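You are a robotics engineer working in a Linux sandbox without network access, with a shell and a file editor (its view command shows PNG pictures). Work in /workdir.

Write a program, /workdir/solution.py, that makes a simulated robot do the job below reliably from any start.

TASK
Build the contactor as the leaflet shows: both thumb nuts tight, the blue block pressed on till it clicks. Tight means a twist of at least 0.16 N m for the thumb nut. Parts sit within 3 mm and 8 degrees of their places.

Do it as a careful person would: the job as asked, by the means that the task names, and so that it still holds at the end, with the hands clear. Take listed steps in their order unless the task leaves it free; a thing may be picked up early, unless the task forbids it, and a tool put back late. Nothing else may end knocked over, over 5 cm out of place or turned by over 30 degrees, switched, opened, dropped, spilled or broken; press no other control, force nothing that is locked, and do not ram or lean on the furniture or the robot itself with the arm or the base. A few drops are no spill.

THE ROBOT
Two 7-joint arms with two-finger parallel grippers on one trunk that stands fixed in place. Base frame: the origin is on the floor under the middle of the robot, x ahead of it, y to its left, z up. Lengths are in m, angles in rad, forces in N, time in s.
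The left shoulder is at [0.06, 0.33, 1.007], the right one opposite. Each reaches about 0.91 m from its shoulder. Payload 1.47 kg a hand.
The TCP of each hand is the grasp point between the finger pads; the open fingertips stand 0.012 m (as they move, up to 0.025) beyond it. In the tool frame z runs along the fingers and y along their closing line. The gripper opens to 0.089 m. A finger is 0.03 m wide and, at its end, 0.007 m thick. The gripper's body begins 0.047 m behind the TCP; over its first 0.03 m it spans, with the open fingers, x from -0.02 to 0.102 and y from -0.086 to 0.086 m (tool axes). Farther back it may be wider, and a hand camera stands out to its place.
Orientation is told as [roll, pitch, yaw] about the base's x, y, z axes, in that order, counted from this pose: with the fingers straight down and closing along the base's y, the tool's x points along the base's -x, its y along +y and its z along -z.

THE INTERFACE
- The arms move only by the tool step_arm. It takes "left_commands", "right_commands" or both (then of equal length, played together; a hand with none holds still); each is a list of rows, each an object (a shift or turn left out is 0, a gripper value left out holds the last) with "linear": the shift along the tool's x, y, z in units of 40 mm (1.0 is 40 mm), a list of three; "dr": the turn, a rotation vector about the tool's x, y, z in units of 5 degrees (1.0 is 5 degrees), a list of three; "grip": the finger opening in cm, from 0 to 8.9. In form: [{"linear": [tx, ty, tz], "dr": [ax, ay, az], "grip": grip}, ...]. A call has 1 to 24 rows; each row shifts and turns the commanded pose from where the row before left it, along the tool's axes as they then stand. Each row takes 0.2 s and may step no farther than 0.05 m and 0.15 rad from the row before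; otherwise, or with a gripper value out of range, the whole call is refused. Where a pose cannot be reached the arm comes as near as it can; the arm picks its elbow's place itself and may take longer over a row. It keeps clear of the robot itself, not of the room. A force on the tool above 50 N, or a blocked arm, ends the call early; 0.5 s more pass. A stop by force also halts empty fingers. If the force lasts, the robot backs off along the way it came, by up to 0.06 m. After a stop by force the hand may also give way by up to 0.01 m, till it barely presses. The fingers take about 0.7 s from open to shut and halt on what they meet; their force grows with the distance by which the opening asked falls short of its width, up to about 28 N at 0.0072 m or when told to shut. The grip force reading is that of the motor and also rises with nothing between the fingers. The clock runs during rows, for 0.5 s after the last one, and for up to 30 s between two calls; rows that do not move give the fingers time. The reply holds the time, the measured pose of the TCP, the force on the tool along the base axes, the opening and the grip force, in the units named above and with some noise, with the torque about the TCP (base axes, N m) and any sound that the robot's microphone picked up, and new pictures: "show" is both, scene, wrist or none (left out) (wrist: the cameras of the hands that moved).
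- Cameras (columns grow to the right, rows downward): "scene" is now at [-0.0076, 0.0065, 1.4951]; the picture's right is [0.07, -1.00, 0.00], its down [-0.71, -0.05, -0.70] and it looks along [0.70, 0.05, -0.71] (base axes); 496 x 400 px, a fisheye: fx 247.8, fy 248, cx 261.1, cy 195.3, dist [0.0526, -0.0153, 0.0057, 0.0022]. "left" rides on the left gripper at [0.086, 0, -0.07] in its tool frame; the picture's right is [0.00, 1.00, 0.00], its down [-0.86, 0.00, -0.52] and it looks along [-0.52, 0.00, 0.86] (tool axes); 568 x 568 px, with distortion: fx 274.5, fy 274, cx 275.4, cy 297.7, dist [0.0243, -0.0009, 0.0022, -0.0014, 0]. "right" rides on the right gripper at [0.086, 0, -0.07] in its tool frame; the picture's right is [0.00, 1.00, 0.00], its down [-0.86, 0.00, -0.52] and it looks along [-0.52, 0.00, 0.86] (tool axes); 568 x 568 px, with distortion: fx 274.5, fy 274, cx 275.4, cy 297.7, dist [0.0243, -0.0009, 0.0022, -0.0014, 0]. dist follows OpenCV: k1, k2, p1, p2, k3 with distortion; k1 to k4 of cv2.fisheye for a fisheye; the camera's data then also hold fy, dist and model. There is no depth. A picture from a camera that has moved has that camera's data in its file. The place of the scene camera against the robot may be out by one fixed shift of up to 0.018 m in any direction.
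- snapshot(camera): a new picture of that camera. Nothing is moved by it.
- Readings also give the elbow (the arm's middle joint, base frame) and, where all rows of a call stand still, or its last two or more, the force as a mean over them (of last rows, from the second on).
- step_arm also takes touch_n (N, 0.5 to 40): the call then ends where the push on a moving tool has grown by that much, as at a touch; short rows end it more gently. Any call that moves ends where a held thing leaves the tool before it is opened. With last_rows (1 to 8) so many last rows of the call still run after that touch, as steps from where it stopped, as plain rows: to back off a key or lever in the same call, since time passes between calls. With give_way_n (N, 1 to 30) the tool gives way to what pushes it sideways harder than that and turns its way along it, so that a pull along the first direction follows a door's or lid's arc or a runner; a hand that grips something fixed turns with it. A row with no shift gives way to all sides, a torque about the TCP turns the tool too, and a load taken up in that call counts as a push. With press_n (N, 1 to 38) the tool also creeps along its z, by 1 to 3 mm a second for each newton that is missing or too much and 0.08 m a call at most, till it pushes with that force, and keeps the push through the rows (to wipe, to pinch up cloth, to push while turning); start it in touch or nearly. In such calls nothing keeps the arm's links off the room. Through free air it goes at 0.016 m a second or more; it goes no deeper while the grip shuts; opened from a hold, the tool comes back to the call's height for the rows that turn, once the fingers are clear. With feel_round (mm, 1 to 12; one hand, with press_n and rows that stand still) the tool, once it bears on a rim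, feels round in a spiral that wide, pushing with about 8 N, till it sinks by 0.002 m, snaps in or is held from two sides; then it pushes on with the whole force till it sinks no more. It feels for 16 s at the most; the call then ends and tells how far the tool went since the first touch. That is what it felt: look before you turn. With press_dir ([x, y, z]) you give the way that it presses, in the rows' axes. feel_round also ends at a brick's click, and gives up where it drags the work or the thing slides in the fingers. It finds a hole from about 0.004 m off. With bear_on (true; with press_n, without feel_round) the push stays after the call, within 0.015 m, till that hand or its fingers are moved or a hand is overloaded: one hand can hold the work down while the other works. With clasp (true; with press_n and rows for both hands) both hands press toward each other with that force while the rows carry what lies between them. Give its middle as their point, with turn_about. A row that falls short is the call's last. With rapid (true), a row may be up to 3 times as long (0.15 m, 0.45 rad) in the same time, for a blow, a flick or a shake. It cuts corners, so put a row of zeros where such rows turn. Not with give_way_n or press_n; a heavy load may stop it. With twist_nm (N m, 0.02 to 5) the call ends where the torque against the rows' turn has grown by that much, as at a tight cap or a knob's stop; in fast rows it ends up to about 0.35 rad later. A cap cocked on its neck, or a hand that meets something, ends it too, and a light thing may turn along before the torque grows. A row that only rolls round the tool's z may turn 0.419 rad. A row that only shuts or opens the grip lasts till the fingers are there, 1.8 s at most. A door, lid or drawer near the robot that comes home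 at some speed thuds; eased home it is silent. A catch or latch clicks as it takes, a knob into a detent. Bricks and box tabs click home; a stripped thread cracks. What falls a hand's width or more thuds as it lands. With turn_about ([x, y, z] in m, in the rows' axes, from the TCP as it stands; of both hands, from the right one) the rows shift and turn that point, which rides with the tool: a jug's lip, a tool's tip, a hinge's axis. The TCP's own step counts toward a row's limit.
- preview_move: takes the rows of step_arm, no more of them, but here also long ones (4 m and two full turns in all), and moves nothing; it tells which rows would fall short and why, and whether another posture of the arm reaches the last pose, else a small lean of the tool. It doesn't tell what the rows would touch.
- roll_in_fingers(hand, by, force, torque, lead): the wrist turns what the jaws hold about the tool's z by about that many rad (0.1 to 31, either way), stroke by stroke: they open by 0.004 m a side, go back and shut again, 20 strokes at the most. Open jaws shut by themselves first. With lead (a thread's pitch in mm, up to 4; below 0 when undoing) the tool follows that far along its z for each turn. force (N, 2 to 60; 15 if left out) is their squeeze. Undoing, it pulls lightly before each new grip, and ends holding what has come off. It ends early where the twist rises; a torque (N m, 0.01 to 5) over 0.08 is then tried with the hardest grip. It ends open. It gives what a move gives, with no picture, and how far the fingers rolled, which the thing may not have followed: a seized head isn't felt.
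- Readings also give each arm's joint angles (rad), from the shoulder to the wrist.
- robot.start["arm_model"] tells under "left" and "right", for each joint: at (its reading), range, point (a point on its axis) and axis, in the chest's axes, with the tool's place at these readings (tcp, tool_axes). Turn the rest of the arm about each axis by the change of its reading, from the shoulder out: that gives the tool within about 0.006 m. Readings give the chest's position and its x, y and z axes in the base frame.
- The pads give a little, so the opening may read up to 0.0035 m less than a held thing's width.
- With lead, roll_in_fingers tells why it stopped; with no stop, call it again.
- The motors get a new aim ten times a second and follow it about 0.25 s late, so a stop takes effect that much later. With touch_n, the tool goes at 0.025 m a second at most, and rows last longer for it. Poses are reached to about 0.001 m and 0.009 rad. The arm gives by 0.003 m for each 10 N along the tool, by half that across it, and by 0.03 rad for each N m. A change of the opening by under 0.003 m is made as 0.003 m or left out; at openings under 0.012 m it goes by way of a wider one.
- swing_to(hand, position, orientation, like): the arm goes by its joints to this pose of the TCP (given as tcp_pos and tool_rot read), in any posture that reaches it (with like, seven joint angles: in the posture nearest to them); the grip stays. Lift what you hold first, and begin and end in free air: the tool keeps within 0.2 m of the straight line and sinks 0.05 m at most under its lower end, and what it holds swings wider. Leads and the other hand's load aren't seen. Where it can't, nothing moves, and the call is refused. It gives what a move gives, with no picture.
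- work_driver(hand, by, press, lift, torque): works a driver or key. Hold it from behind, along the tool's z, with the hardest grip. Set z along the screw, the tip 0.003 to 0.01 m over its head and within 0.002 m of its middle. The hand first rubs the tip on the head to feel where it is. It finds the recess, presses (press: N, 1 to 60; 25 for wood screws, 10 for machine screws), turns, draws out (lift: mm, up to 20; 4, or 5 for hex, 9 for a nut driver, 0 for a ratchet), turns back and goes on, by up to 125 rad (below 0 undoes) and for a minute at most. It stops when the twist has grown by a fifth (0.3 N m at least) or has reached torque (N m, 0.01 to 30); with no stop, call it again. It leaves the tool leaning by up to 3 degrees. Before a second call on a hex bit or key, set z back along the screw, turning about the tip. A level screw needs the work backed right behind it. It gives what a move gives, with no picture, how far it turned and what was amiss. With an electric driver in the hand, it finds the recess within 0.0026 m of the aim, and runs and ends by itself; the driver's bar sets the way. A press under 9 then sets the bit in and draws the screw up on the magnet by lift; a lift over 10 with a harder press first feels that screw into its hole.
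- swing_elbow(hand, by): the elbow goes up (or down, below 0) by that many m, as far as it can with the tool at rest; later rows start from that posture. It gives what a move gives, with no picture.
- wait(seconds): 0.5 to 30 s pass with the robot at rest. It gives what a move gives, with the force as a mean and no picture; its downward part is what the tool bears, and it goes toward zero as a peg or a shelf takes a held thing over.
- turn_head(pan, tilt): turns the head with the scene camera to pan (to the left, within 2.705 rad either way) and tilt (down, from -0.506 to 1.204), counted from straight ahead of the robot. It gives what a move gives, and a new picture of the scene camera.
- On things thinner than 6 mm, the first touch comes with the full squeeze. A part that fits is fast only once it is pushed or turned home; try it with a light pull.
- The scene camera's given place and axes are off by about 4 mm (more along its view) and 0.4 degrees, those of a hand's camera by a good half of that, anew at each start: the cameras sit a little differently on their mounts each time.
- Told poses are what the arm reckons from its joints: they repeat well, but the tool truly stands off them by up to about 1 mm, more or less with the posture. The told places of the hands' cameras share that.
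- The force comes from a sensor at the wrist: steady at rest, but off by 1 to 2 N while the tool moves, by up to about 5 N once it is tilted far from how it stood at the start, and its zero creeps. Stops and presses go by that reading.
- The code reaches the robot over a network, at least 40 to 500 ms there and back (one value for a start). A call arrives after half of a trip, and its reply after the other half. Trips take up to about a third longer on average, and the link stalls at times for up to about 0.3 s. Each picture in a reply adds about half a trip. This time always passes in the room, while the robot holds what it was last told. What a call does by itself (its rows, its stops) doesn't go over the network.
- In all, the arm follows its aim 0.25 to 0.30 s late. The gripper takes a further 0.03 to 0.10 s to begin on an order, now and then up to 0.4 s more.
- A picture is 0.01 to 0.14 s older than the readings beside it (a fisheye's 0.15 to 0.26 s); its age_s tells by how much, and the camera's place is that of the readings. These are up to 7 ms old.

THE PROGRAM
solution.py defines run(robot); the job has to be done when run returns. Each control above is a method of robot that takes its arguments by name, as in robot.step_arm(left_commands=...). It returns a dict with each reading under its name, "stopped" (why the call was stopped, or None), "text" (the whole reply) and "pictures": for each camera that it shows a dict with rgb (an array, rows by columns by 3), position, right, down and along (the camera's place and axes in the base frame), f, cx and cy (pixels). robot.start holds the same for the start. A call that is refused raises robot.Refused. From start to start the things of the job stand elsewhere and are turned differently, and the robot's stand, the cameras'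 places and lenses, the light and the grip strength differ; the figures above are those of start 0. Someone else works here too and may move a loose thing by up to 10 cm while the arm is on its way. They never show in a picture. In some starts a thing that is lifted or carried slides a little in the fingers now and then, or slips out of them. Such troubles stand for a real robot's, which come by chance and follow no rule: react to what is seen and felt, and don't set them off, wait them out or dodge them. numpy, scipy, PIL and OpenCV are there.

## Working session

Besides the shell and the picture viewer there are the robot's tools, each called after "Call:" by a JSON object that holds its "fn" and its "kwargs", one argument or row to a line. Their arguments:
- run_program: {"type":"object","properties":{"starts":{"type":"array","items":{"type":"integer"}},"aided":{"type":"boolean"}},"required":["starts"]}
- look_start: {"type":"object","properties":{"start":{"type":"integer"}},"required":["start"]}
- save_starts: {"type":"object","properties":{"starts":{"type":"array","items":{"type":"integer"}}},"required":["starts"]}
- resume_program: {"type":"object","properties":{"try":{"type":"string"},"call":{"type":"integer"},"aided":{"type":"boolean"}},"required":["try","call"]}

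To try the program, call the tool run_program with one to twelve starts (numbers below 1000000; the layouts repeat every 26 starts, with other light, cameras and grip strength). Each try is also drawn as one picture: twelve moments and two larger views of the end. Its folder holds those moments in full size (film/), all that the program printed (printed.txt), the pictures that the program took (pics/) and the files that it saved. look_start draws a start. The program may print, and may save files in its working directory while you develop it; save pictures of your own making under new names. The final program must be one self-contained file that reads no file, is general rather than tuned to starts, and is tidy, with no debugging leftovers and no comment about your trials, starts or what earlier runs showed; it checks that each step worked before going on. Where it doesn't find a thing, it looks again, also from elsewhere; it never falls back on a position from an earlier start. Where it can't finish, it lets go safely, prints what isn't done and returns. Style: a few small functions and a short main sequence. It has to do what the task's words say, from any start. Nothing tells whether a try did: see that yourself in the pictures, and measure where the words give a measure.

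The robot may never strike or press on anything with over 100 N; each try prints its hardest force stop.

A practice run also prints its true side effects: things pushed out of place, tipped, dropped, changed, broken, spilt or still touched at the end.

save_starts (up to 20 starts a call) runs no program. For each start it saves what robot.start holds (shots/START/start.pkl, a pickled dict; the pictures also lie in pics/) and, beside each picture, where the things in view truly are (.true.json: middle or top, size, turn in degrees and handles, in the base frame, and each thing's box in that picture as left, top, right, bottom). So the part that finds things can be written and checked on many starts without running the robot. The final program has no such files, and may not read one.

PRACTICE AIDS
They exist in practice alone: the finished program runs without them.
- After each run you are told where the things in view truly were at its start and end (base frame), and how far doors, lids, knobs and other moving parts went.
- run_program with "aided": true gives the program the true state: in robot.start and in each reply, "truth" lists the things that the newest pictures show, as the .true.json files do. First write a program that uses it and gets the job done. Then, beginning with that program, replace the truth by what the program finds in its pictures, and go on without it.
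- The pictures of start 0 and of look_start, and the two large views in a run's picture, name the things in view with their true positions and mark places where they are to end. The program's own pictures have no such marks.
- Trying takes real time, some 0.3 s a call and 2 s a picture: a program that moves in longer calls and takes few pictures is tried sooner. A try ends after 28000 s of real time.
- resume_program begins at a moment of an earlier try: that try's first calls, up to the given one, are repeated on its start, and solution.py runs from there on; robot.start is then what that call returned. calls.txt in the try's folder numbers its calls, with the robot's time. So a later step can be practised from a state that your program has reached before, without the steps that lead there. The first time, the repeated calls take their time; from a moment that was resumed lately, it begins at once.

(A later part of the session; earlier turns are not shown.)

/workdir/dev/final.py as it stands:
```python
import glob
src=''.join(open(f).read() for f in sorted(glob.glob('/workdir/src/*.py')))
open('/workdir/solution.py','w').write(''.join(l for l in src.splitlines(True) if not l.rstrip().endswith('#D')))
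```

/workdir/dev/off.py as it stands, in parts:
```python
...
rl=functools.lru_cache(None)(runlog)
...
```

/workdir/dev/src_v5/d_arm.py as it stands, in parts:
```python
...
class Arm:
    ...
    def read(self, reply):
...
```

View /workdir/pics/a.png

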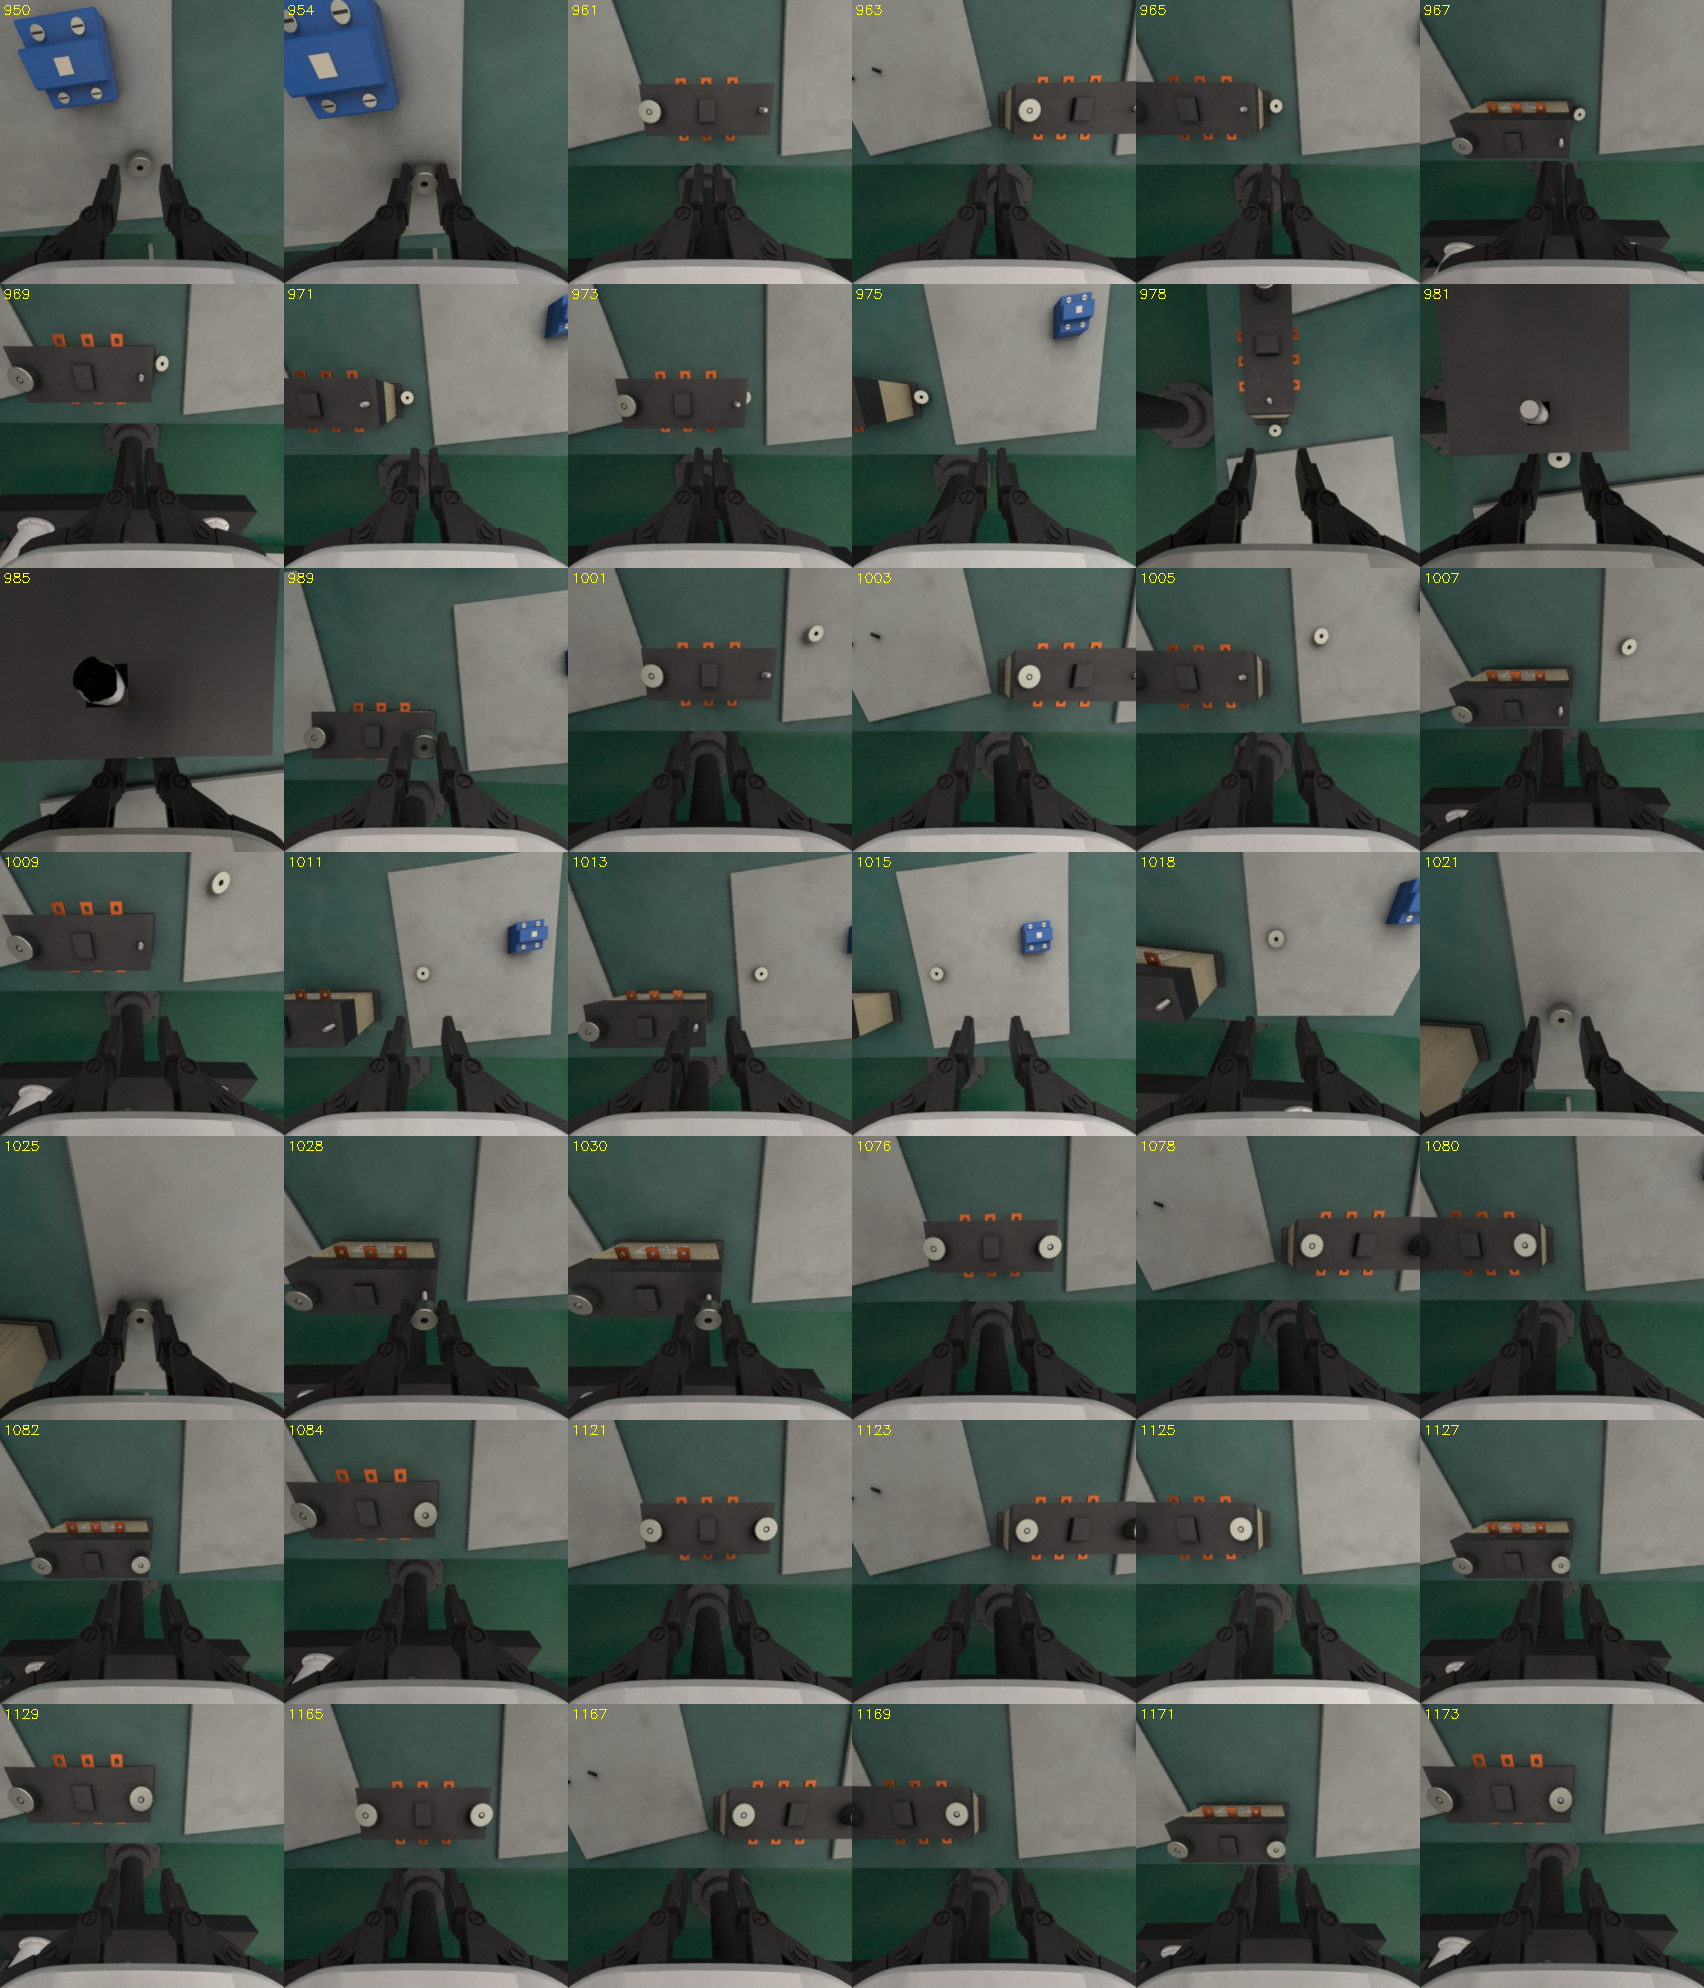

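```bash
cd /workdir; for d in runs/02[3-6]_*; do awk '{if($4=="roll_in_fingers") printf "%d ", $2-p; p=$2} END{print ""}' $d/calls.txt | sed "s|^|$(basename $d) |"; done | awk 'NF>1'; cat dev/harness.py; grep -h "roll" runs/024_start200/printed.txt | cut -c1-400
cat > solution.py <<'E'
import numpy as np
def run(robot):
    def show(r): print(round(r['time_s'],1), np.round(r['right_tcp_pos'],4), np.round(r['right_tool_rot'],3), r['right_finger_gap'], r['right_grasp_force'], r['right_wrist_force'], r['right_moment'], r.get('heard'), r['stopped'])
    show(robot.start)
    for i in range(20):
        show(robot.step_arm(right_commands=[{'dr':[0,0,.4]},{},{}]))
E
```

```text
023_start100 59 68 22 49 2 2 2 2 2 
024_start200 60 59 14 59 60 14 
024_start201 60 62 23 61 61 14 
024_start202 61 59 13 59 59 15 
024_start203 60 61 22 62 61 15 
024_start204 60 59 14 60 62 13 
024_start205 59 59 14 60 60 14 
024_start206 60 62 14 61 61 14 
024_start207 59 59 14 60 62 13 
024_start27 58 58 14 59 59 13 
024_start3 61 59 14 61 59 15 
025_start210 60 60 14 60 60 14 
025_start215 59 60 14 59 61 14 
025_start216 59 59 14 61 59 13 
026_start300 60 59 16 61 63 13 
026_start301 61 60 14 62 60 14 
026_start302 59 60 14 61 62 14 
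026_start303 59 61 14 60 60 14 
026_start304 61 60 13 60 60 14 
026_start305 61 60 14 62 61 60 61 60 60 59 60 61 61 60 60 63 61 60 60 60 61 59 62 60 62 60 60 
026_start306 59 60 14 59 59 15 
026_start307 61 59 14 61 59 15 
026_start308 62 60 14 60 62 14 
026_start309 59 59 14 60 61 14 

# ======== DEV HARNESS
import pickle, base64, sys, traceback, types, time
import warnings;warnings.simplefilter("ignore")
np.set_printoptions(precision=2, suppress=True, linewidth=200)
class Spy:
    def __init__(s, robot, n=0):
        s._r=robot; s.start=s.last=s.seen=robot.start; s.Refused=robot.Refused; s.n=n; s.log={}; s.hook=None
    def __getattr__(s, name):
        if name.startswith('_'): raise AttributeError(name)
        f=getattr(s._r,name)
        def call(**kw):
            r=f(**kw); s.n+=1; s.last=r
            q=dict(r); q['pictures']={k:{a:b for a,b in v.items() if a!='rgb'} for k,v in r.get('pictures',{}).items()}
            if q['pictures']: s.seen=r
            s.log[s.n]=(name,kw,q)
            if r.get('stopped') and 'as much as was asked' not in r['stopped']: say('STOPPED',r['stopped'][:110])
            if r.get('heard'): say('HEARD',r['heard'])
            return r
        return call
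    def __reduce__(s): return (int,())
def fig(T):
    e=Rotation.from_matrix(T[:3,:3]).as_euler('xyz',degrees=True); return np.r_[T[:3,3]*1000,e].round(1)+0
LINES=[]
def say(*a): LINES.append(' '.join(' '.join(map(str,(f'[{SPY.n}]',)+a)).split()).replace('[ ','['))
def truth(kind): return [(t['centre'],t['yaw'],t['tilt']) for t in SPY.seen.get('truth',[]) if t['name'].endswith(kind)]
def err(part):
    ts=sorted(truth(part.kind),key=lambda t:norm(t[0]-part.middle))
    if not ts: return ''
    return f"T{((ts[0][0]-part.middle)*1000).round(1)} {wrap(ts[0][1]-yaw_of(part.pose),SYMMETRY[part.kind]):.0f} {ts[0][2]}"
def plain(o):
    if isinstance(o,Part): return ('Part',id(o),{k:v for k,v in o.__dict__.items() if k!='shape'})
    if isinstance(o,Arm): return ('Arm',id(o),{k:plain(v) for k,v in o.__dict__.items() if k!='robot'})
    if isinstance(o,Bench): return ('Bench',id(o),{k:plain(v) for k,v in o.__dict__.items()})
    if isinstance(o,list): return [plain(x) for x in o]
    return o
def unplain(o,memo={}):
    if isinstance(o,tuple) and o[0] in('Part','Arm','Bench'):
        if o[1] not in memo:
            p=memo[o[1]]=Part(o[2]['kind'],None) if o[0]=='Part' else Bench() if o[0]=='Bench' else Arm.__new__(Arm)
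            p.__dict__.update({k:unplain(v) for k,v in o[2].items()})
            if o[0]=='Arm': p.robot=SPY
        return memo[o[1]]
    if isinstance(o,list): return [unplain(x) for x in o]
    return o
STATES={};WORLD=[]
def mark(tag):
    STATES[SPY.n]=(tag,pickle.dumps(plain(WORLD))); say('=====',tag,'t',SPY.last['time_s'])
def run(robot):
    global SPY
    SPY=Spy(robot,RESUME[0] if RESUME else 0)
    try:
        if RESUME: WORLD[:]=unplain(pickle.loads(base64.b64decode(RESUME[1])))
        devmain(SPY)
    except BaseException: say('CRASH',repr(sys.exc_info()[1])[:90],'' if isinstance(sys.exc_info()[1],Trouble) else traceback.format_exc()[-700:])
    pickle.dump((SPY.log,STATES),open('log.pkl','wb'))
    open('say.txt','w').write('\n'.join(LINES)+'\n')
    print('\n'.join([l[:110] for l in LINES if any(k in l for k in('CRASH','DONE'))]))
```

Call:
{"fn": "resume_program", "kwargs": {
  "try": "026_start305",
  "call": 987
}}

```text
start 305: the program ran to its end; ended at 2255 s after 20 calls; force stops 0; side effects: contactor nut1 is still touched; picture: runs/027_start305/film.png
truly, at the start (base frame, m): contactor base middle [0.751, -0.003, 0.804], turned -90.0 degrees; buffer pad middle [0.608, 0.18, 0.752], turned -76.0 degrees; magnet core middle [0.681, 0.198, 0.766], turned -76.0 degrees; contactor coil middle [0.591, 0.31, 0.76], turned -76.0 degrees; return spring middle [0.668, 0.354, 0.77], turned -76.0 degrees; return spring middle [0.68, 0.306, 0.77], turned -76.0 degrees; armature carrier middle [0.755, 0.252, 0.774], turned -76.0 degrees; contactor housing middle [0.823, 0.33, 0.788], turned -76.0 degrees; copper terminal middle [0.562, -0.177, 0.754], turned 97.0 degrees; copper terminal middle [0.646, -0.167, 0.754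], turned -83.0 degrees; contact bridge middle [0.717, -0.158, 0.752], turned -83.0 degrees; copper terminal middle [0.568, -0.227, 0.754], turned 97.0 degrees; copper terminal middle [0.652, -0.217, 0.754], turned -83.0 degrees; contact bridge middle [0.723, -0.208, 0.752], turned -83.0 degrees; copper terminal middle [0.574, -0.276, 0.754], turned 97.0 degrees; copper terminal middle [0.658, -0.266, 0.754], turned -83.0 degrees
truly, at the end (base frame, m): contactor base middle [0.615, 0.008, 0.804], turned -89.0 degrees; buffer pad middle [0.615, 0.008, 0.75], turned -89.0 degrees; magnet core middle [0.615, 0.009, 0.772], turned -90.0 degrees; contactor coil middle [0.615, 0.009, 0.777], turned -88.0 degrees; return spring middle [0.616, -0.053, 0.776], turned -55.0 degrees; armature carrier middle [0.615, 0.009, 0.82], turned -89.0 degrees; contactor housing middle [0.615, 0.009, 0.786], turned -89.0 degrees; copper terminal middle [0.59, 0.043, 0.824], turned 91.0 degrees; copper terminal middle [0.639, 0.043, 0.824], turned -89.0 degrees; copper terminal middle [0.591, 0.009, 0.824], turned 91.0 degrees; copper terminal middle [0.64, 0.01, 0.824], turned -89.0 degrees; copper terminal middle [0.591, -0.025, 0.824], turned 91.0 degrees; copper terminal middle [0.64, -0.025, 0.824], turned -89.0 degrees; contact bridge middle [0.616, -0.025, 0.838], turned -89.0 degrees; arc cover middle [0.615, 0.009, 0.839], turned -90.0 degrees; thumb nut middle [0.614, 0.07, 0.861], turned -102.0 degrees
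 0.615  -0.0538  0.8851] [2.000e-03 1.000e-03 3.116e+00] 0.0235 28.0 [-0.3, -1.5, -0.7] [0.3, 0.01, -0.01] None None
2230.0 [ 0.615  -0.0538  0.8851] [2.000e-03 2.000e-03 3.085e+00] 0.0235 27.6 [-0.3, -1.5, -0.7] [0.29, 0.01, -0.01] None None
2231.4 [ 0.615  -0.0538  0.8851] [2.000e-03 2.000e-03 3.051e+00] 0.0235 27.6 [-0.4, -2.0, -0.8] [0.37, -0.02, 0.0] None None
2232.8 [ 0.6151 -0.0538  0.8851] [0.000e+00 2.000e-03 3.012e+00] 0.0235 28.3 [-0.7, -1.5, -0.9] [0.3, -0.06, 0.0] None None
2234.1 [ 0.6151 -0.0538  0.8851] [0.000e+00 2.000e-03 2.981e+00] 0.0235 27.6 [-0.2, -1.7, -0.8] [0.31, 0.0, -0.01] None None
2235.5 [ 0.6151 -0.0537  0.8851] [0.000e+00 2.000e-03 2.946e+00] 0.0235 27.6 [-0.2, -1.7, -0.8] [0.29, -0.01, -0.02] None None
2236.9 [ 0.6151 -0.0538  0.8851] [0.000e+00 2.000e-03 2.907e+00] 0.0235 27.7 [-0.4, -1.4, -1.2] [0.27, -0.02, 0.0] None None
2238.2 [ 0.6152 -0.0539  0.8851] [2.000e-03 2.000e-03 2.873e+00] 0.0235 27.8 [-0.7, -1.8, -1.0] [0.28, -0.04, 0.01] None None
2239.6 [ 0.6152 -0.054   0.8851] [2.000e-03 2.000e-03 2.838e+00] 0.0235 27.5 [-0.5, -1.7, -1.1] [0.28, -0.01, -0.01] None None
2240.9 [ 0.6152 -0.0539  0.8851] [2.000e-03 2.000e-03 2.803e+00] 0.0235 27.3 [-0.6, -1.7, -0.8] [0.3, -0.02, -0.01] None None
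2242.3 [ 0.615  -0.0539  0.8852] [0.000e+00 2.000e-03 2.768e+00] 0.0235 27.8 [-0.5, -1.8, -1.0] [0.32, 0.0, -0.02] None None
2243.6 [ 0.6149 -0.0539  0.8851] [2.000e-03 2.000e-03 2.733e+00] 0.0235 27.8 [-0.5, -1.4, -0.8] [0.28, -0.02, -0.01] None None
2244.9 [ 0.615  -0.0539  0.8851] [0.0e+00 2.0e-03 2.7e+00] 0.0235 27.9 [-0.6, -2.0, -0.9] [0.35, -0.03, -0.01] None None
2246.3 [ 0.6151 -0.054   0.8851] [0.000e+00 2.000e-03 2.665e+00] 0.0235 28.1 [-0.8, -1.8, -1.2] [0.3, -0.06, -0.01] None None
2247.7 [ 0.6151 -0.054   0.8851] [0.00e+00 2.00e-03 2.63e+00] 0.0235 27.6 [-0.7, -1.7, -0.5] [0.34, -0.05, -0.01] None None
2249.0 [ 0.6151 -0.054   0.8851] [0.000e+00 1.000e-03 2.592e+00] 0.0235 28.2 [-0.6, -1.8, -0.6] [0.33, -0.04, 0.0] None None
2250.4 [ 0.6151 -0.0539  0.8851] [0.000e+00 2.000e-03 2.557e+00] 0.0235 27.9 [-0.5, -1.6, -0.9] [0.29, -0.03, 0.0] None None
2251.7 [ 0.6151 -0.0539  0.8851] [0.000e+00 2.000e-03 2.527e+00] 0.0235 27.6 [-0.6, -1.4, -1.0] [0.27, -0.05, -0.01] None None
2253.1 [ 0.6151 -0.0539  0.8851] [0.000e+00 2.000e-03 2.489e+00] 0.0235 28.0 [-0.9, -1.4, -1.1] [0.27, -0.08, -0.01] None None
2254.4 [ 0.6151 -0.0539  0.8851] [0.000e+00 2.000e-03 2.454e+00] 0.0235 28.0 [-0.6, -1.6, -0.8] [0.28, -0.04, 0.0] None None
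```

```bash
cd /workdir; python dev/final.py
```

```text
(no output)
```

```bash
cd /workdir; grep -h "roll" runs/024_start200/say.txt runs/024_start201/say.txt | cut -c1-400
cat > solution.py <<'E'
import numpy as np
def run(robot):
    out=[]
    def show(r): out.append(' '.join(map(str,(round(r['time_s'],1), np.round(r['right_tcp_pos'],4).tolist(), round(np.degrees(r['right_tool_rot'][2]),1), r['right_finger_gap'], r['right_grasp_force'], r['right_wrist_force'], r['right_moment'], r.get('heard'), r['stopped'],[(t['centre'],t['yaw']) for t in r.get('truth',[]) if 'nut' in t['name'] or 'cover' in t['name']]))))
    show(robot.start)
    r=robot.roll_in_fingers(hand='right',by=25,lead=1.0,torque=0.25);show(r);out.append(r['text'])
    show(robot.step_arm(right_commands=[{'grip':0},{}],show='wrist'))
    for i in range(20):
        show(robot.step_arm(right_commands=[{'dr':[0,0,.2]},{},{}],show='wrist'))
    open('out.txt','w').write('\n'.join(out))
E
```

```text
[1013] roll [616. 70. 884.7 -179.8 -0.6 -129.3] 17.977 None None
[1018] roll [615.9 70. 884.7 -179.5 -0.9 -129.7] 17.977 None None
[1023] roll [616.1 69.7 886.7 -179.9 0.3 -120.9] 1.466 the twist at the wrist rose to the torque asked for None
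[1094] roll [616.6 -54.9 883.8 -179.7 -0.3 -140.4] 18.151 None None
[1099] roll [616.2 -55.2 883.4 -179.6 -0.1 -140.3] 18.151 None None
[1104] roll [616.2 -54.9 886.3 -180. 0. -101.3] 1.414 the twist at the wrist rose to the torque asked for None
[667] roll [616.9 70.5 884.4 179.8 -0.5 -130.1] 17.977 None None
[672] roll [616.1 69.9 882.3 179.6 -0.6 -130.7] 17.977 None None
[677] roll [616.3 70.4 885.5 -179.9 0.2 -130.8] 1.658 the twist at the wrist rose to the torque asked for None
[708] roll [615.6 -54.5 883.8 179.1 0.2 -140.6] 18.151 None None
[713] roll [615.7 -54.8 884.6 179. -0.2 -140.8] 18.151 None None
[718] roll [615.5 -54.7 885.5 -180. 0.1 -103.5] 1.414 the twist at the wrist rose to the torque asked for None
```

Call:
{"fn": "resume_program", "kwargs": {
  "try": "026_start305",
  "call": 987,
  "aided": true
}}

```text
start 305: the program ran to its end; ended at 2318 s after 22 calls; force stops 0; side effects: contactor nut1 is still touched; picture: runs/028_start305/film.png
truly, at the start (base frame, m): contactor base middle [0.751, -0.003, 0.804], turned -90.0 degrees; buffer pad middle [0.608, 0.18, 0.752], turned -76.0 degrees; magnet core middle [0.681, 0.198, 0.766], turned -76.0 degrees; contactor coil middle [0.591, 0.31, 0.76], turned -76.0 degrees; return spring middle [0.668, 0.354, 0.77], turned -76.0 degrees; return spring middle [0.68, 0.306, 0.77], turned -76.0 degrees; armature carrier middle [0.755, 0.252, 0.774], turned -76.0 degrees; contactor housing middle [0.823, 0.33, 0.788], turned -76.0 degrees; copper terminal middle [0.562, -0.177, 0.754], turned 97.0 degrees; copper terminal middle [0.646, -0.167, 0.754], turned -83.0 degrees; contact bridge middle [0.717, -0.158, 0.752], turned -83.0 degrees; copper terminal middle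 [0.568, -0.227, 0.754], turned 97.0 degrees; copper terminal middle [0.652, -0.217, 0.754], turned -83.0 degrees; contact bridge middle [0.723, -0.208, 0.752], turned -83.0 degrees; copper terminal middle [0.574, -0.276, 0.754], turned 97.0 degrees; copper terminal middle [0.658, -0.266, 0.754], turned -83.0 degrees
truly, at the end (base frame, m): contactor base middle [0.615, 0.008, 0.804], turned -89.0 degrees; contactor housing middle [0.615, 0.009, 0.786], turned -89.0 degrees; copper terminal middle [0.59, 0.042, 0.824], turned 91.0 degrees; copper terminal middle [0.591, 0.009, 0.824], turned 91.0 degrees; copper terminal middle [0.591, -0.025, 0.824], turned 91.0 degrees; arc cover middle [0.615, 0.009, 0.839], turned -89.0 degrees; thumb nut middle [0.614, 0.07, 0.861], turned -102.0 degrees; thumb nut middle [0.616, -0.054, 0.861], turned 104.0 degrees; auxiliary block middle [0.745, -0.346, 0.764], turned -83.0 degrees; kitting board middle [0.705, -0.27, 0.744], turned -83.0 degrees; kitting board middle [0.714, 0.273, 0.751], turned -76.0 degrees
```

```bash
cd /workdir; python dev/final.py; cat runs/028_start305/out.txt | cut -c1-330
```

```text
2227.3 [0.615, -0.0539, 0.8851] -179.5 0.0235 27.7 [-0.5, -1.8, -0.7] [0.3, -0.03, -0.01] None None [([0.615, 0.009, 0.839], -90.0), ([0.614, 0.07, 0.861], -102.0), ([0.615, -0.054, 0.861], 80.0)]
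2287.4 [0.6161, -0.0549, 0.8848] 40.0 0.036 0.1 [-0.7, -1.8, -0.8] [0.32, -0.05, 0.0] None None [([0.615, 0.009, 0.839], -89.0), ([0.614, 0.07, 0.861], -102.0), ([0.616, -0.054, 0.861], 124.0)]
time_s: 2287.4
left_tcp_pos: [0.5208, 0.3588, 1.0098]
left_tool_rot: [0.0, 0.258, -3.14]
left_wrist_force: [-0.5, -0.4, -1.4]
left_mean force: [-0.58, -0.25, -1.41]
left_moment: [0.04, -0.11, 0.03]
left_finger_gap: 0.0655
left_grasp_force: 0.1
left_joint angles: [-0.133, -0.237, 0.058, 2.244, 0.042, 0.876, -0.094]
left_elbow: [0.043, 0.3249, 1.3041]
right_tcp_pos: [0.6161, -0.0549, 0.8848]
right_tool_rot: [0.016, -0.002, 0.698]
right_wrist_force: [-0.7, -1.8, -0.8]
right_mean force: [-0.53, -1.71, -0.79]
right_moment: [0.32, -0.05, 0.0]
right_finger_gap: 0.036
right_grasp_force: 0.1
right_joint angles: [0.705, 0.611, -0.333, 1.463, 0.229, 1.108, 2.768]
right_elbow: [0.23, -0.2081, 1.2189]
chest position: [-0.0001, -0.0001, 1.0068]
chest axes: [[1.0, 0.0, 0.0], [0.0, 1.0, 0.0], [0.0, 0.0, 1.0]]
head pan, tilt: [0.201, 1.014]
fingers rolled: 18.151
strokes: 7
2288.7 [0.6161, -0.0549, 0.8848] 40.0 0.0235 27.6 [-0.4, -1.8, -0.7] [0.32, 0.0, -0.01] None None [([0.615, 0.009, 0.839], -89.0), ([0.614, 0.07, 0.861], -102.0), ([0.616, -0.054, 0.861], 124.0)]
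2290.2 [0.6161, -0.055, 0.8848] 39.0 0.0235 28.0 [-0.5, -1.5, -0.6] [0.27, -0.03, -0.01] None None [([0.615, 0.009, 0.839], -89.0), ([0.614, 0.07, 0.861], -102.0), ([0.616, -0.054, 0.861], 123.0)]
2291.7 [0.6161, -0.0549, 0.8848] 38.2 0.0235 28.3 [-0.6, -1.7, -1.1] [0.3, -0.02, -0.01] None None [([0.615, 0.009, 0.839], -89.0), ([0.614, 0.07, 0.861], -102.0), ([0.616, -0.054, 0.861], 122.0)]
2293.2 [0.6161, -0.055, 0.8848] 37.2 0.0235 28.1 [-0.4, -1.5, -1.0] [0.26, -0.01, -0.01] None None [([0.615, 0.009, 0.839], -89.0), ([0.614, 0.07, 0.861], -102.0), ([0.616, -0.054, 0.861], 121.0)]
2294.6 [0.6161, -0.0549, 0.8848] 36.2 0.0235 28.2 [-0.6, -1.5, -0.7] [0.3, -0.01, -0.01] None None [([0.615, 0.009, 0.839], -89.0), ([0.614, 0.07, 0.861], -102.0), ([0.616, -0.054, 0.861], 120.0)]
2296.1 [0.6161, -0.0549, 0.8848] 35.2 0.0235 27.4 [-0.4, -1.7, -0.6] [0.29, -0.01, -0.02] None None [([0.615, 0.009, 0.839], -89.0), ([0.614, 0.07, 0.861], -102.0), ([0.616, -0.054, 0.861], 119.0)]
2297.5 [0.616, -0.0548, 0.8848] 34.2 0.0235 27.4 [-0.9, -1.7, -0.8] [0.32, -0.07, -0.01] None None [([0.615, 0.009, 0.839], -89.0), ([0.614, 0.07, 0.861], -102.0), ([0.616, -0.054, 0.861], 118.0)]
2299.1 [0.6161, -0.055, 0.8848] 33.2 0.0235 27.8 [-0.5, -1.9, -0.5] [0.3, -0.04, 0.0] None None [([0.615, 0.009, 0.839], -89.0), ([0.614, 0.07, 0.861], -102.0), ([0.616, -0.054, 0.861], 117.0)]
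2300.6 [0.616, -0.0548, 0.8848] 32.0 0.0235 28.7 [-0.8, -1.5, -0.7] [0.28, -0.06, -0.01] None None [([0.615, 0.009, 0.839], -89.0), ([0.614, 0.07, 0.861], -102.0), ([0.616, -0.054, 0.861], 116.0)]
2302.0 [0.616, -0.055, 0.8848] 31.0 0.0235 27.5 [-0.7, -1.9, -0.6] [0.29, -0.06, -0.01] None None [([0.615, 0.009, 0.839], -89.0), ([0.614, 0.07, 0.861], -102.0), ([0.616, -0.054, 0.861], 115.0)]
2303.5 [0.616, -0.0548, 0.8848] 30.3 0.0235 27.6 [-0.9, -1.5, -1.0] [0.28, -0.07, -0.01] None None [([0.615, 0.009, 0.839], -89.0), ([0.614, 0.07, 0.861], -102.0), ([0.616, -0.054, 0.861], 114.0)]
2304.9 [0.616, -0.0549, 0.8848] 29.3 0.0235 28.5 [-0.2, -2.1, -1.2] [0.32, 0.0, 0.0] None None [([0.615, 0.009, 0.839], -89.0), ([0.614, 0.07, 0.861], -102.0), ([0.616, -0.054, 0.861], 113.0)]
2306.4 [0.6159, -0.0547, 0.8848] 28.3 0.0235 27.8 [-0.8, -1.6, -1.0] [0.33, -0.06, 0.0] None None [([0.615, 0.009, 0.839], -89.0), ([0.614, 0.07, 0.861], -102.0), ([0.616, -0.054, 0.861], 112.0)]
2307.9 [0.616, -0.0549, 0.8848] 27.3 0.0235 27.6 [-0.7, -2.2, -0.9] [0.35, -0.08, -0.01] None None [([0.615, 0.009, 0.839], -89.0), ([0.614, 0.07, 0.861], -102.0), ([0.616, -0.054, 0.861], 111.0)]
2309.3 [0.6159, -0.0547, 0.8848] 26.3 0.0235 28.0 [-0.8, -1.8, -0.6] [0.34, -0.05, -0.01] None None [([0.615, 0.009, 0.839], -89.0), ([0.614, 0.07, 0.861], -102.0), ([0.616, -0.054, 0.861], 110.0)]
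2310.8 [0.616, -0.0548, 0.8848] 25.3 0.0235 27.8 [-0.5, -1.9, -0.6] [0.31, -0.05, -0.01] None None [([0.615, 0.009, 0.839], -89.0), ([0.614, 0.07, 0.861], -102.0), ([0.616, -0.054, 0.861], 109.0)]
2312.2 [0.6159, -0.0548, 0.8848] 24.3 0.0235 28.3 [-0.7, -1.8, -0.8] [0.34, -0.05, -0.01] None None [([0.615, 0.009, 0.839], -89.0), ([0.614, 0.07, 0.861], -102.0), ([0.616, -0.054, 0.861], 108.0)]
2313.7 [0.6159, -0.0547, 0.8848] 23.1 0.0235 27.8 [-0.6, -1.7, -1.0] [0.33, -0.03, -0.01] None None [([0.615, 0.009, 0.839], -89.0), ([0.614, 0.07, 0.861], -102.0), ([0.616, -0.054, 0.861], 107.0)]
2315.1 [0.6159, -0.0548, 0.8848] 22.1 0.0235 27.9 [-0.5, -1.6, -0.8] [0.27, -0.05, 0.0] None None [([0.615, 0.009, 0.839], -89.0), ([0.614, 0.07, 0.861], -102.0), ([0.616, -0.054, 0.861], 106.0)]
2316.6 [0.6168, -0.0543, 0.8848] 21.1 0.0235 28.0 [-0.3, -1.7, -1.1] [0.32, -0.01, -0.01] None None [([0.615, 0.009, 0.839], -89.0), ([0.614, 0.07, 0.861], -102.0), ([0.617, -0.054, 0.861], 105.0)]
2318.1 [0.6167, -0.0543, 0.8848] 20.1 0.0235 27.9 [-1.2, -1.9, -0.9] [0.34, -0.05, -0.01] None None [([0.615, 0.009, 0.839], -89.0), ([0.614, 0.07, 0.861], -102.0), ([0.616, -0.054, 0.861], 104.0)]
```

```bash
cd /workdir; cat dev/trk.py; for s in 210 215 216; do grep -n "nut" runs/025_start$s/say.txt | grep -v "gather" | cut -c1-170 | tail -22; echo; done
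cat > solution.py <<'E'
import numpy as np
def run(robot):
    print([t for t in robot.start['truth'] if 'nut' in t['name']])
E
```

```text
exec(open('/workdir/dev/off.py').read())
# trk.py try kind a b [x y] -> true pose changes
log,st=rl(sys.argv[1]);last=None
for n in range(int(sys.argv[3]),min(int(sys.argv[4]),max(log))+1):
    ts=[t for t in log[n][2].get('truth',[]) if t['name'].endswith(sys.argv[2])]
    if len(sys.argv)>5: ts=[t for t in ts if norm(np.subtract(t['centre'][:2],[float(x) for x in sys.argv[5:7]]))<float((sys.argv+[.012])[7])]
    for t in ts[:1]:
        v=np.r_[np.array(t['centre'])*1000,t['yaw'],t['tilt']]
        if last is None or abs(v-last).max()>2.5: print(n,*v.round().astype(int),end=' | ');last=v
print()
16:[48] PLAN {'terminal': 0.4, 'bridge': 0.5, 'cover': 1, 'nut': 0.7, 'block': 1}
365:[928] ===== nut t 1913.8
366:[931] locate nut [634.5 -332.1 747.7 0. 0. -88.1] by [0.3 0. 0. 0. ] [1.] [1.03] T[0.5 1. 0.3] 0 0
367:[934] locate nut [634.6 -332. 748.5 0. 0. -88.3] by [-0.1 0.1 0.9 -0.2] [1. 0.7] [0.83 0.8 0.76 0.7 0.82] T[0.4 0.9 -0.5] 0 0
385:[980] locate nut [613.3 70.4 854.9 0. 0. -89.7] by [0.7 -0.6 0.5 0.2] [0.78 0.84] [0.81 0.35 0.78 0.7 0.81] T[0.7 0.5 -0.9] -0 0
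387:[982] ===== nut t 2141.1
388:[985] locate nut [637. -391.6 747.7 0. 0. -90.3] by [-0.2 -0.3 0. 0. ] [1.] [1.03] T[1. 0.6 0.3] 0 0
389:[988] locate nut [637.1 -391.7 748.2 0. 0. -90. ] by [0.1 0.1 0.5 0.3] [1. 0.57] [0.75 0.73 0.72 0.66 0.72] T[0.9 0.7 -0.2] 0 0
403:[1024] locate nut [613.9 -54. 855.3 0. 0. -89.6] by [0.5 -0.2 1.1 0.2] [0.79 0.95] [0.87 0.86 0.84 0.73 0.84] T[0.1 0. -1.3] -0 0

473:[1271] search nut [0.6 -0.44] 0 None None
474:[1279] search nut [0.8 0.44] 0 None None
475:[1285] search nut [0.6 0.44] 0 None None
476:[1285] TROUBLE nut it was not found
480:[1297] locate nut [614.8 -55.5 854.7 0. 0. -89.9] by [-0.5 1.9 -2.4 0.2] [0.25 0.35] [0.26 0.08 0.16 0.29 0.25] T[-1.8 125.5 -0.7] -0 0
482:[1303] search nut [0.74 -0.01] 0.42 [626.5 -152.3 750.3 0. 0. -0.2] T[-1.5 -0.7 -2.3] 0 0
483:[1309] search nut [0.63 -0.15] 0.31 [625.4 -153.9 747.3 0. 0. 4.9] T[-0.4 0.9 0.7] 0 0
484:[1315] search nut [0.8 -0.06] 0 None None
485:[1323] search nut [0.8 0.06] 0 None None
486:[1331] search nut [0.6 -0.06] 0 None None
487:[1339] search nut [0.6 0.06] 0 None None
488:[1347] search nut [0.8 -0.24] 0 None None
489:[1355] search nut [0.8 0.24] 0 None None
490:[1363] search nut [0.6 -0.24] 0 None None
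491:[1371] search nut [0.6 0.24] 0 None None
492:[1379] search nut [0.8 -0.44] 0 None None
493:[1385] search nut [0.6 -0.44] 0 None None
494:[1393] search nut [0.8 0.44] 0 None None
495:[1399] search nut [0.6 0.44] 0 None None
496:[1404] locate nut [625.1 -153.6 747.3 0. 0. -85.1] by [-0.2 -0.3 0. 0. ] [0.95] [0.98] T[-0.1 0.6 0.7] 0 0
497:[1407] locate nut [625.2 -153.7 747.8 0. 0. -85. ] by [0.1 0.1 0.5 0.1] [1. 0.84] [0.94] T[-0.2 0.7 0.2] -0 0
510:[1439] locate nut [613.2 -56. 855.2 0. 0. -89.8] by [-0.8 0.6 0.8 0.4] [0.72 1. ] [0.86 0.82 0.31 0.83 0.81] T[-0.2 1. -1.2] -0 0

16:[48] PLAN {'terminal': 0.4, 'bridge': 0.5, 'cover': 1, 'nut': 0.7, 'block': 1}
427:[1069] ===== nut t 2047.4
428:[1072] locate nut [661.3 -368. 747.9 0. 0. -89.2] by [-0.2 0. 0. 0. ] [1.] [1.03] T[-1.3 -0. 0.1] 0 0
429:[1075] locate nut [661.4 -368.2 749. 0. 0. -89.1] by [0.1 0.1 1.1 0.1] [1. 0.86] [0.95] T[-1.4 0.1 -1. ] 0 0
432:[1082] INJECT nut 28 34 [628.5 -44.6 880.4 0. -0.1 -89.8]
433:[1084] TROUBLE nut it slipped out of the fingers
437:[1096] locate nut [617.6 70.5 855.1 0. 0. -90.2] by [0.7 0.7 -0.7 0. ] [0.26 0.32] [0.32 0.15 0.14 0.2 0.14] T[6.4 -93.5 -1.1] 0 0
439:[1102] search nut [0.63 -0.04] 0.49 [625.5 -23.3 855.1 0. 0. 4.9] T[-1.5 0.3 -1.1] 0 0
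440:[1105] locate nut [625.4 -23.5 855.1 0. 0. -175.9] by [0.1 0.1 0. -0.8] [0.93] [0.96] T[-1.5 0.5 -1.1] -0 0
441:[1108] locate nut [625.4 -23.6 855.1 0. 0. -176.5] by [0.1 0.1 -0.1 -0.6] [0.98 0.84] [0.94] T[-1.4 0.6 -1.1] -0 0
459:[1153] locate nut [616.8 70.4 855.4 0. 0. -90.3] by [0.9 -0.7 0.5 0.1] [0.8 0.97] [0.9] T[-0.8 0.6 -1.4] 0 0
461:[1155] ===== nut t 2314.8
462:[1158] locate nut [657. -427.7 748.1 0. 0. -90.4] by [-0.3 -0.4 0. 0. ] [1.] [1.03] T[-1. -0.3 -0.1] 0 0
463:[1161] locate nut [657.1 -428. 749. 0. 0. -90.3] by [0.2 0.1 1. 0.1] [1. 0.88] [0.96] T[-1.1 -0.1 -1. ] 0 0
481:[1207] locate nut [616.6 -53.4 854.8 0. 0. -90. ] by [0.8 -0.9 0.1 0.1] [0.83 0.93] [0.91] T[-0.6 0.4 -0.8] 0 0
```

Call:
{"fn": "resume_program", "kwargs": {
  "try": "026_start305",
  "call": 987,
  "aided": true
}}

```text
start 305: the program ran to its end; ended at 2227 s after 0 calls; force stops 0; side effects: contactor nut1 is still touched; picture: runs/029_start305/film.png
truly, at the start (base frame, m): contactor base middle [0.751, -0.003, 0.804], turned -90.0 degrees; buffer pad middle [0.608, 0.18, 0.752], turned -76.0 degrees; magnet core middle [0.681, 0.198, 0.766], turned -76.0 degrees; contactor coil middle [0.591, 0.31, 0.76], turned -76.0 degrees; return spring middle [0.668, 0.354, 0.77], turned -76.0 degrees; return spring middle [0.68, 0.306, 0.77], turned -76.0 degrees; armature carrier middle [0.755, 0.252, 0.774], turned -76.0 degrees; contactor housing middle [0.823, 0.33, 0.788], turned -76.0 degrees; copper terminal middle [0.562, -0.177, 0.754], turned 97.0 degrees; copper terminal middle [0.646, -0.167, 0.754], turned -83.0 degrees; contact bridge middle [0.717, -0.158, 0.752], turned -83.0 degrees; copper terminal middle [0.568, -0.227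, 0.754], turned 97.0 degrees; copper terminal middle [0.652, -0.217, 0.754], turned -83.0 degrees; contact bridge middle [0.723, -0.208, 0.752], turned -83.0 degrees; copper terminal middle [0.574, -0.276, 0.754], turned 97.0 degrees; copper terminal middle [0.658, -0.266, 0.754], turned -83.0 degrees
truly, at the end (base frame, m): contactor base middle [0.615, 0.008, 0.804], turned -89.0 degrees; contactor housing middle [0.615, 0.009, 0.786], turned -89.0 degrees; copper terminal middle [0.639, 0.043, 0.824], turned -89.0 degrees; copper terminal middle [0.64, 0.01, 0.824], turned -89.0 degrees; copper terminal middle [0.64, -0.025, 0.824], turned -89.0 degrees; arc cover middle [0.615, 0.009, 0.839], turned -90.0 degrees; thumb nut middle [0.614, 0.07, 0.861], turned -102.0 degrees; thumb nut middle [0.615, -0.054, 0.861], turned 80.0 degrees; auxiliary block middle [0.745, -0.346, 0.764], turned -83.0 degrees; kitting board middle [0.705, -0.27, 0.744], turned -83.0 degrees; kitting board middle [0.714, 0.273, 0.751], turned -76.0 degrees
[{'name': 'thumb nut', 'centre': [0.614, 0.07, 0.861], 'size': [0.024, 0.024, 0.014], 'yaw': -102.0, 'tilt': 0, 'foot_top_z': [0.854, 0.868]}, {'name': 'thumb nut', 'centre': [0.615, -0.054, 0.861], 'size': [0.024, 0.024, 0.014], 'yaw': 80.0, 'tilt': 180, 'foot_top_z': [0.854, 0.868]}]
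```

```bash
cd /workdir; python dev/final.py
```

```text
(no output)
```

```bash
cd /workdir; cat dev/off.py dev/data.py; cat > dev/t19.py <<'E'
exec(open('/workdir/dev/off.py').read())
import glob,collections
out=collections.defaultdict(list)
for d in sorted(glob.glob('/workdir/runs/0[12]*/log.pkl')):
    t=d.split('/')[-2]
    try: log,st=rl(t)
    except Exception as e: continue
    for n,(name,kw,r) in log.items():
        for h,p in r.get('pictures',{}).items():
            for tr in r.get('truth',[]):
                k=tr['name'].split()[-1]
                if k in('pad','coil','spring','bridge','nut') and tr['tilt']>170:
                    out[k,t].append((round(float(norm(np.subtract(p['position'],tr['centre']))),3),n,h,tr['centre']))
for k in sorted(out): print(k,len(out[k]),min(out[k]))
E
python dev/t19.py
```

```text
import sys,glob,pickle,functools,re
sys.path.insert(0,'/workdir/dev')
from data import runlog,reply_at,NAMES
exec(''.join(open(f).read() for f in sorted(glob.glob('/workdir/src/*.py'))))
exec(open('/workdir/dev/harness.py').read())
SPY=types.SimpleNamespace(n=0,seen={})
rl=functools.lru_cache(None)(runlog)
def world(t,n):
    log,st=rl(t);k=max([k for k in st if k<=n] or [min(st)]);unplain.__defaults__[0].clear();return unplain(pickle.loads(st[k][1]))
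def photo(t,n):
    log,st=rl(t);n=max(k for k in log if k<=n and log[k][2]['pictures']);r,h=reply_at(log,n);L,R,b=world(t,n);SPY.seen=r;SPY.n=n
    p=Photo(r,h,(L if h=='left' else R).mount);p.n=n;p.truth=r.get('truth',[]);return p
def says(t): return [(int(l[1:l.index(']')]),l[l.index(']')+2:].strip()) for l in open(f'/workdir/runs/{t}/say.txt') if l[0]=='[']
def draw(p,parts,others=(),img=None,half=70,sc=3,at=None,text=''):
    c=p.project(parts[0].middle if at is None else at).astype(int).clip(half,567-half)
    im=np.uint8((p.image if img is None else img).clip(0,255));im=np.repeat(im.reshape(568,568,1),3,2) if im.size==568*568 else im
    im=cv2.resize(im[c[1]-half:c[1]+half,c[0]-half:c[0]+half,::-1],None,fx=sc,fy=sc,interpolation=cv2.INTER_CUBIC)
    for part in parts:
        for q in visible_edges(p,part,others)[1]: cv2.circle(im,tuple(((q-c+half+.5)*sc).astype(int).tolist()),1 if sc>2.5 else 0,(0,255,0),-1)
    cv2.putText(im,text,(3,14),0,.45,(0,255,255),1)
    return im
def sheet(ims,cols):
    ims=list(ims)
    while len(ims)%cols: ims.append(ims[0]*0)
    cv2.imwrite('/workdir/pics/a.png',np.vstack([np.hstack(ims[i:i+cols]) for i in range(0,len(ims),cols)]))
import pickle,glob,sys
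import numpy as np
NAMES={'contactor base':'base','buffer pad':'pad','magnet core':'core','contactor coil':'coil','return spring':'spring','armature carrier':'carrier','contactor housing':'housing','copper terminal':'terminal','contact bridge':'bridge','arc cover':'cover','thumb nut':'nut','auxiliary block':'block'}
def truths(replies):
    out=[]
    for r in replies:
        for t in r.get('truth',[]):
            k=NAMES.get(t['name'])
            if k is None: continue
            if not any(k==o[0] and np.hypot(o[1]-t['centre'][0],o[2]-t['centre'][1])<.004 for o in out):
                out.append((k,t['centre'][0],t['centre'][1],t['foot_top_z'][0],t['yaw']))
    return out
def load(s):
    st,L=pickle.load(open(f'runs/009_start{s}/log.pkl','rb'))
    return st,L,truths([r for h,r in L])
STARTS=(27,31,32,35,40,44,46,47)
LEFT=[('pad',.584,.196),('core',.659,.196),('coil',.599,.326),('spring',.684,.301),('spring',.684,.351),('carrier',.744,.231),('housing',.829,.292)]
RIGHT=[('terminal',x,y) for y in(-.16,-.21,-.26) for x in(.574,.658)]+[('bridge',.73,y) for y in(-.16,-.21,-.26)]+[('cover',.825,-.27),('block',.735,-.35),('nut',.645,-.32),('nut',.645,-.38)]
def complete(TR):
    out=[t for t in TR if t[0]=='base'][:1]
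    for lay,first,dy in((LEFT,[t for t in TR if t[0]=='pad'][0],90),(RIGHT,max([t for t in TR if t[0]=='terminal' and t[4]>0],key=lambda t:t[2]),-90)):
        a=np.radians(first[4]+dy)
        for k,x,y in lay:
            u,v=x-lay[0][1],y-lay[0][2]
            out.append((k,first[1]+u*np.cos(a)-v*np.sin(a),first[2]+u*np.sin(a)+v*np.cos(a),.748,np.degrees(a)+(90 if x==.574 else -90)))
    return out
_load=load
def load(s):
    st,L,TR=_load(s);return st,L,complete(TR)
import cv2,os
def runlog(t):
    log,st=pickle.load(open(f'/workdir/runs/{t}/log.pkl','rb'))
    files=sorted((f for f in glob.glob(f'/workdir/runs/{t}/pics/*.png') if not os.path.basename(f).startswith('000_')),key=lambda f:int(os.path.basename(f).split('_')[0]))
    want=[(n,h) for n,(a,k,r) in log.items() for h in r['pictures']]
    if len(want)!=len(files): print('pics',len(want),len(files))
    for (n,h),f in zip(want,files): log[n][2]['pictures'][h]['file']=f
    return log,st
def reply_at(log,n):
    r=log[n][2];h,=r['pictures'];r=dict(r);p=dict(r['pictures'][h]);p['rgb']=cv2.imread(p['file'])[:,:,::-1].copy();r['pictures']={h:p};return r,h
pics 4 5
pics 14 15
pics 3 4
('bridge', '022_start102') 10 (0.128, 261, 'right', [0.752, -0.262, 0.752])
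('bridge', '022_start40') 12 (0.242, 224, 'right', [0.613, -0.247, 0.752])
('bridge', '023_start100') 66 (0.034, 874, 'right', [0.616, 0.008, 0.838])
('bridge', '023_start102') 62 (0.128, 1067, 'right', [0.615, 0.009, 0.885])
('bridge', '023_start31') 122 (0.124, 989, 'right', [0.62, -0.21, 0.753])
('bridge', '023_start32') 118 (0.128, 1032, 'right', [0.635, -0.209, 0.753])
('bridge', '025_start210') 50 (0.083, 883, 'right', [0.614, -0.026, 0.838])
('bridge', '025_start216') 37 (0.13, 891, 'right', [0.547, -0.099, 0.745])
('coil', '025_start211') 220 (1.008, 786, 'left', [0.588, 0.476, 0.012])
('nut', '022_start40') 8 (0.287, 123, 'right', [0.719, -0.017, 0.747])
('pad', '020_start31') 55 (0.123, 126, 'left', [0.686, 0.146, 0.752])
('pad', '022_start40') 3 (0.269, 363, 'left', [0.636, 0.284, 0.752])
('pad', '022_start46') 3 (0.272, 395, 'left', [0.604, 0.149, 0.749])
('pad', '023_start104') 348 (0.128, 138, 'left', [0.607, 0.211, 0.752])
('pad', '023_start108') 48 (0.127, 122, 'left', [0.613, 0.009, 0.804])
('pad', '025_start212') 247 (0.128, 332, 'left', [0.591, 0.228, 0.752])
('spring', '024_start27') 22 (0.131, 331, 'left', [0.614, -0.054, 0.899])
```

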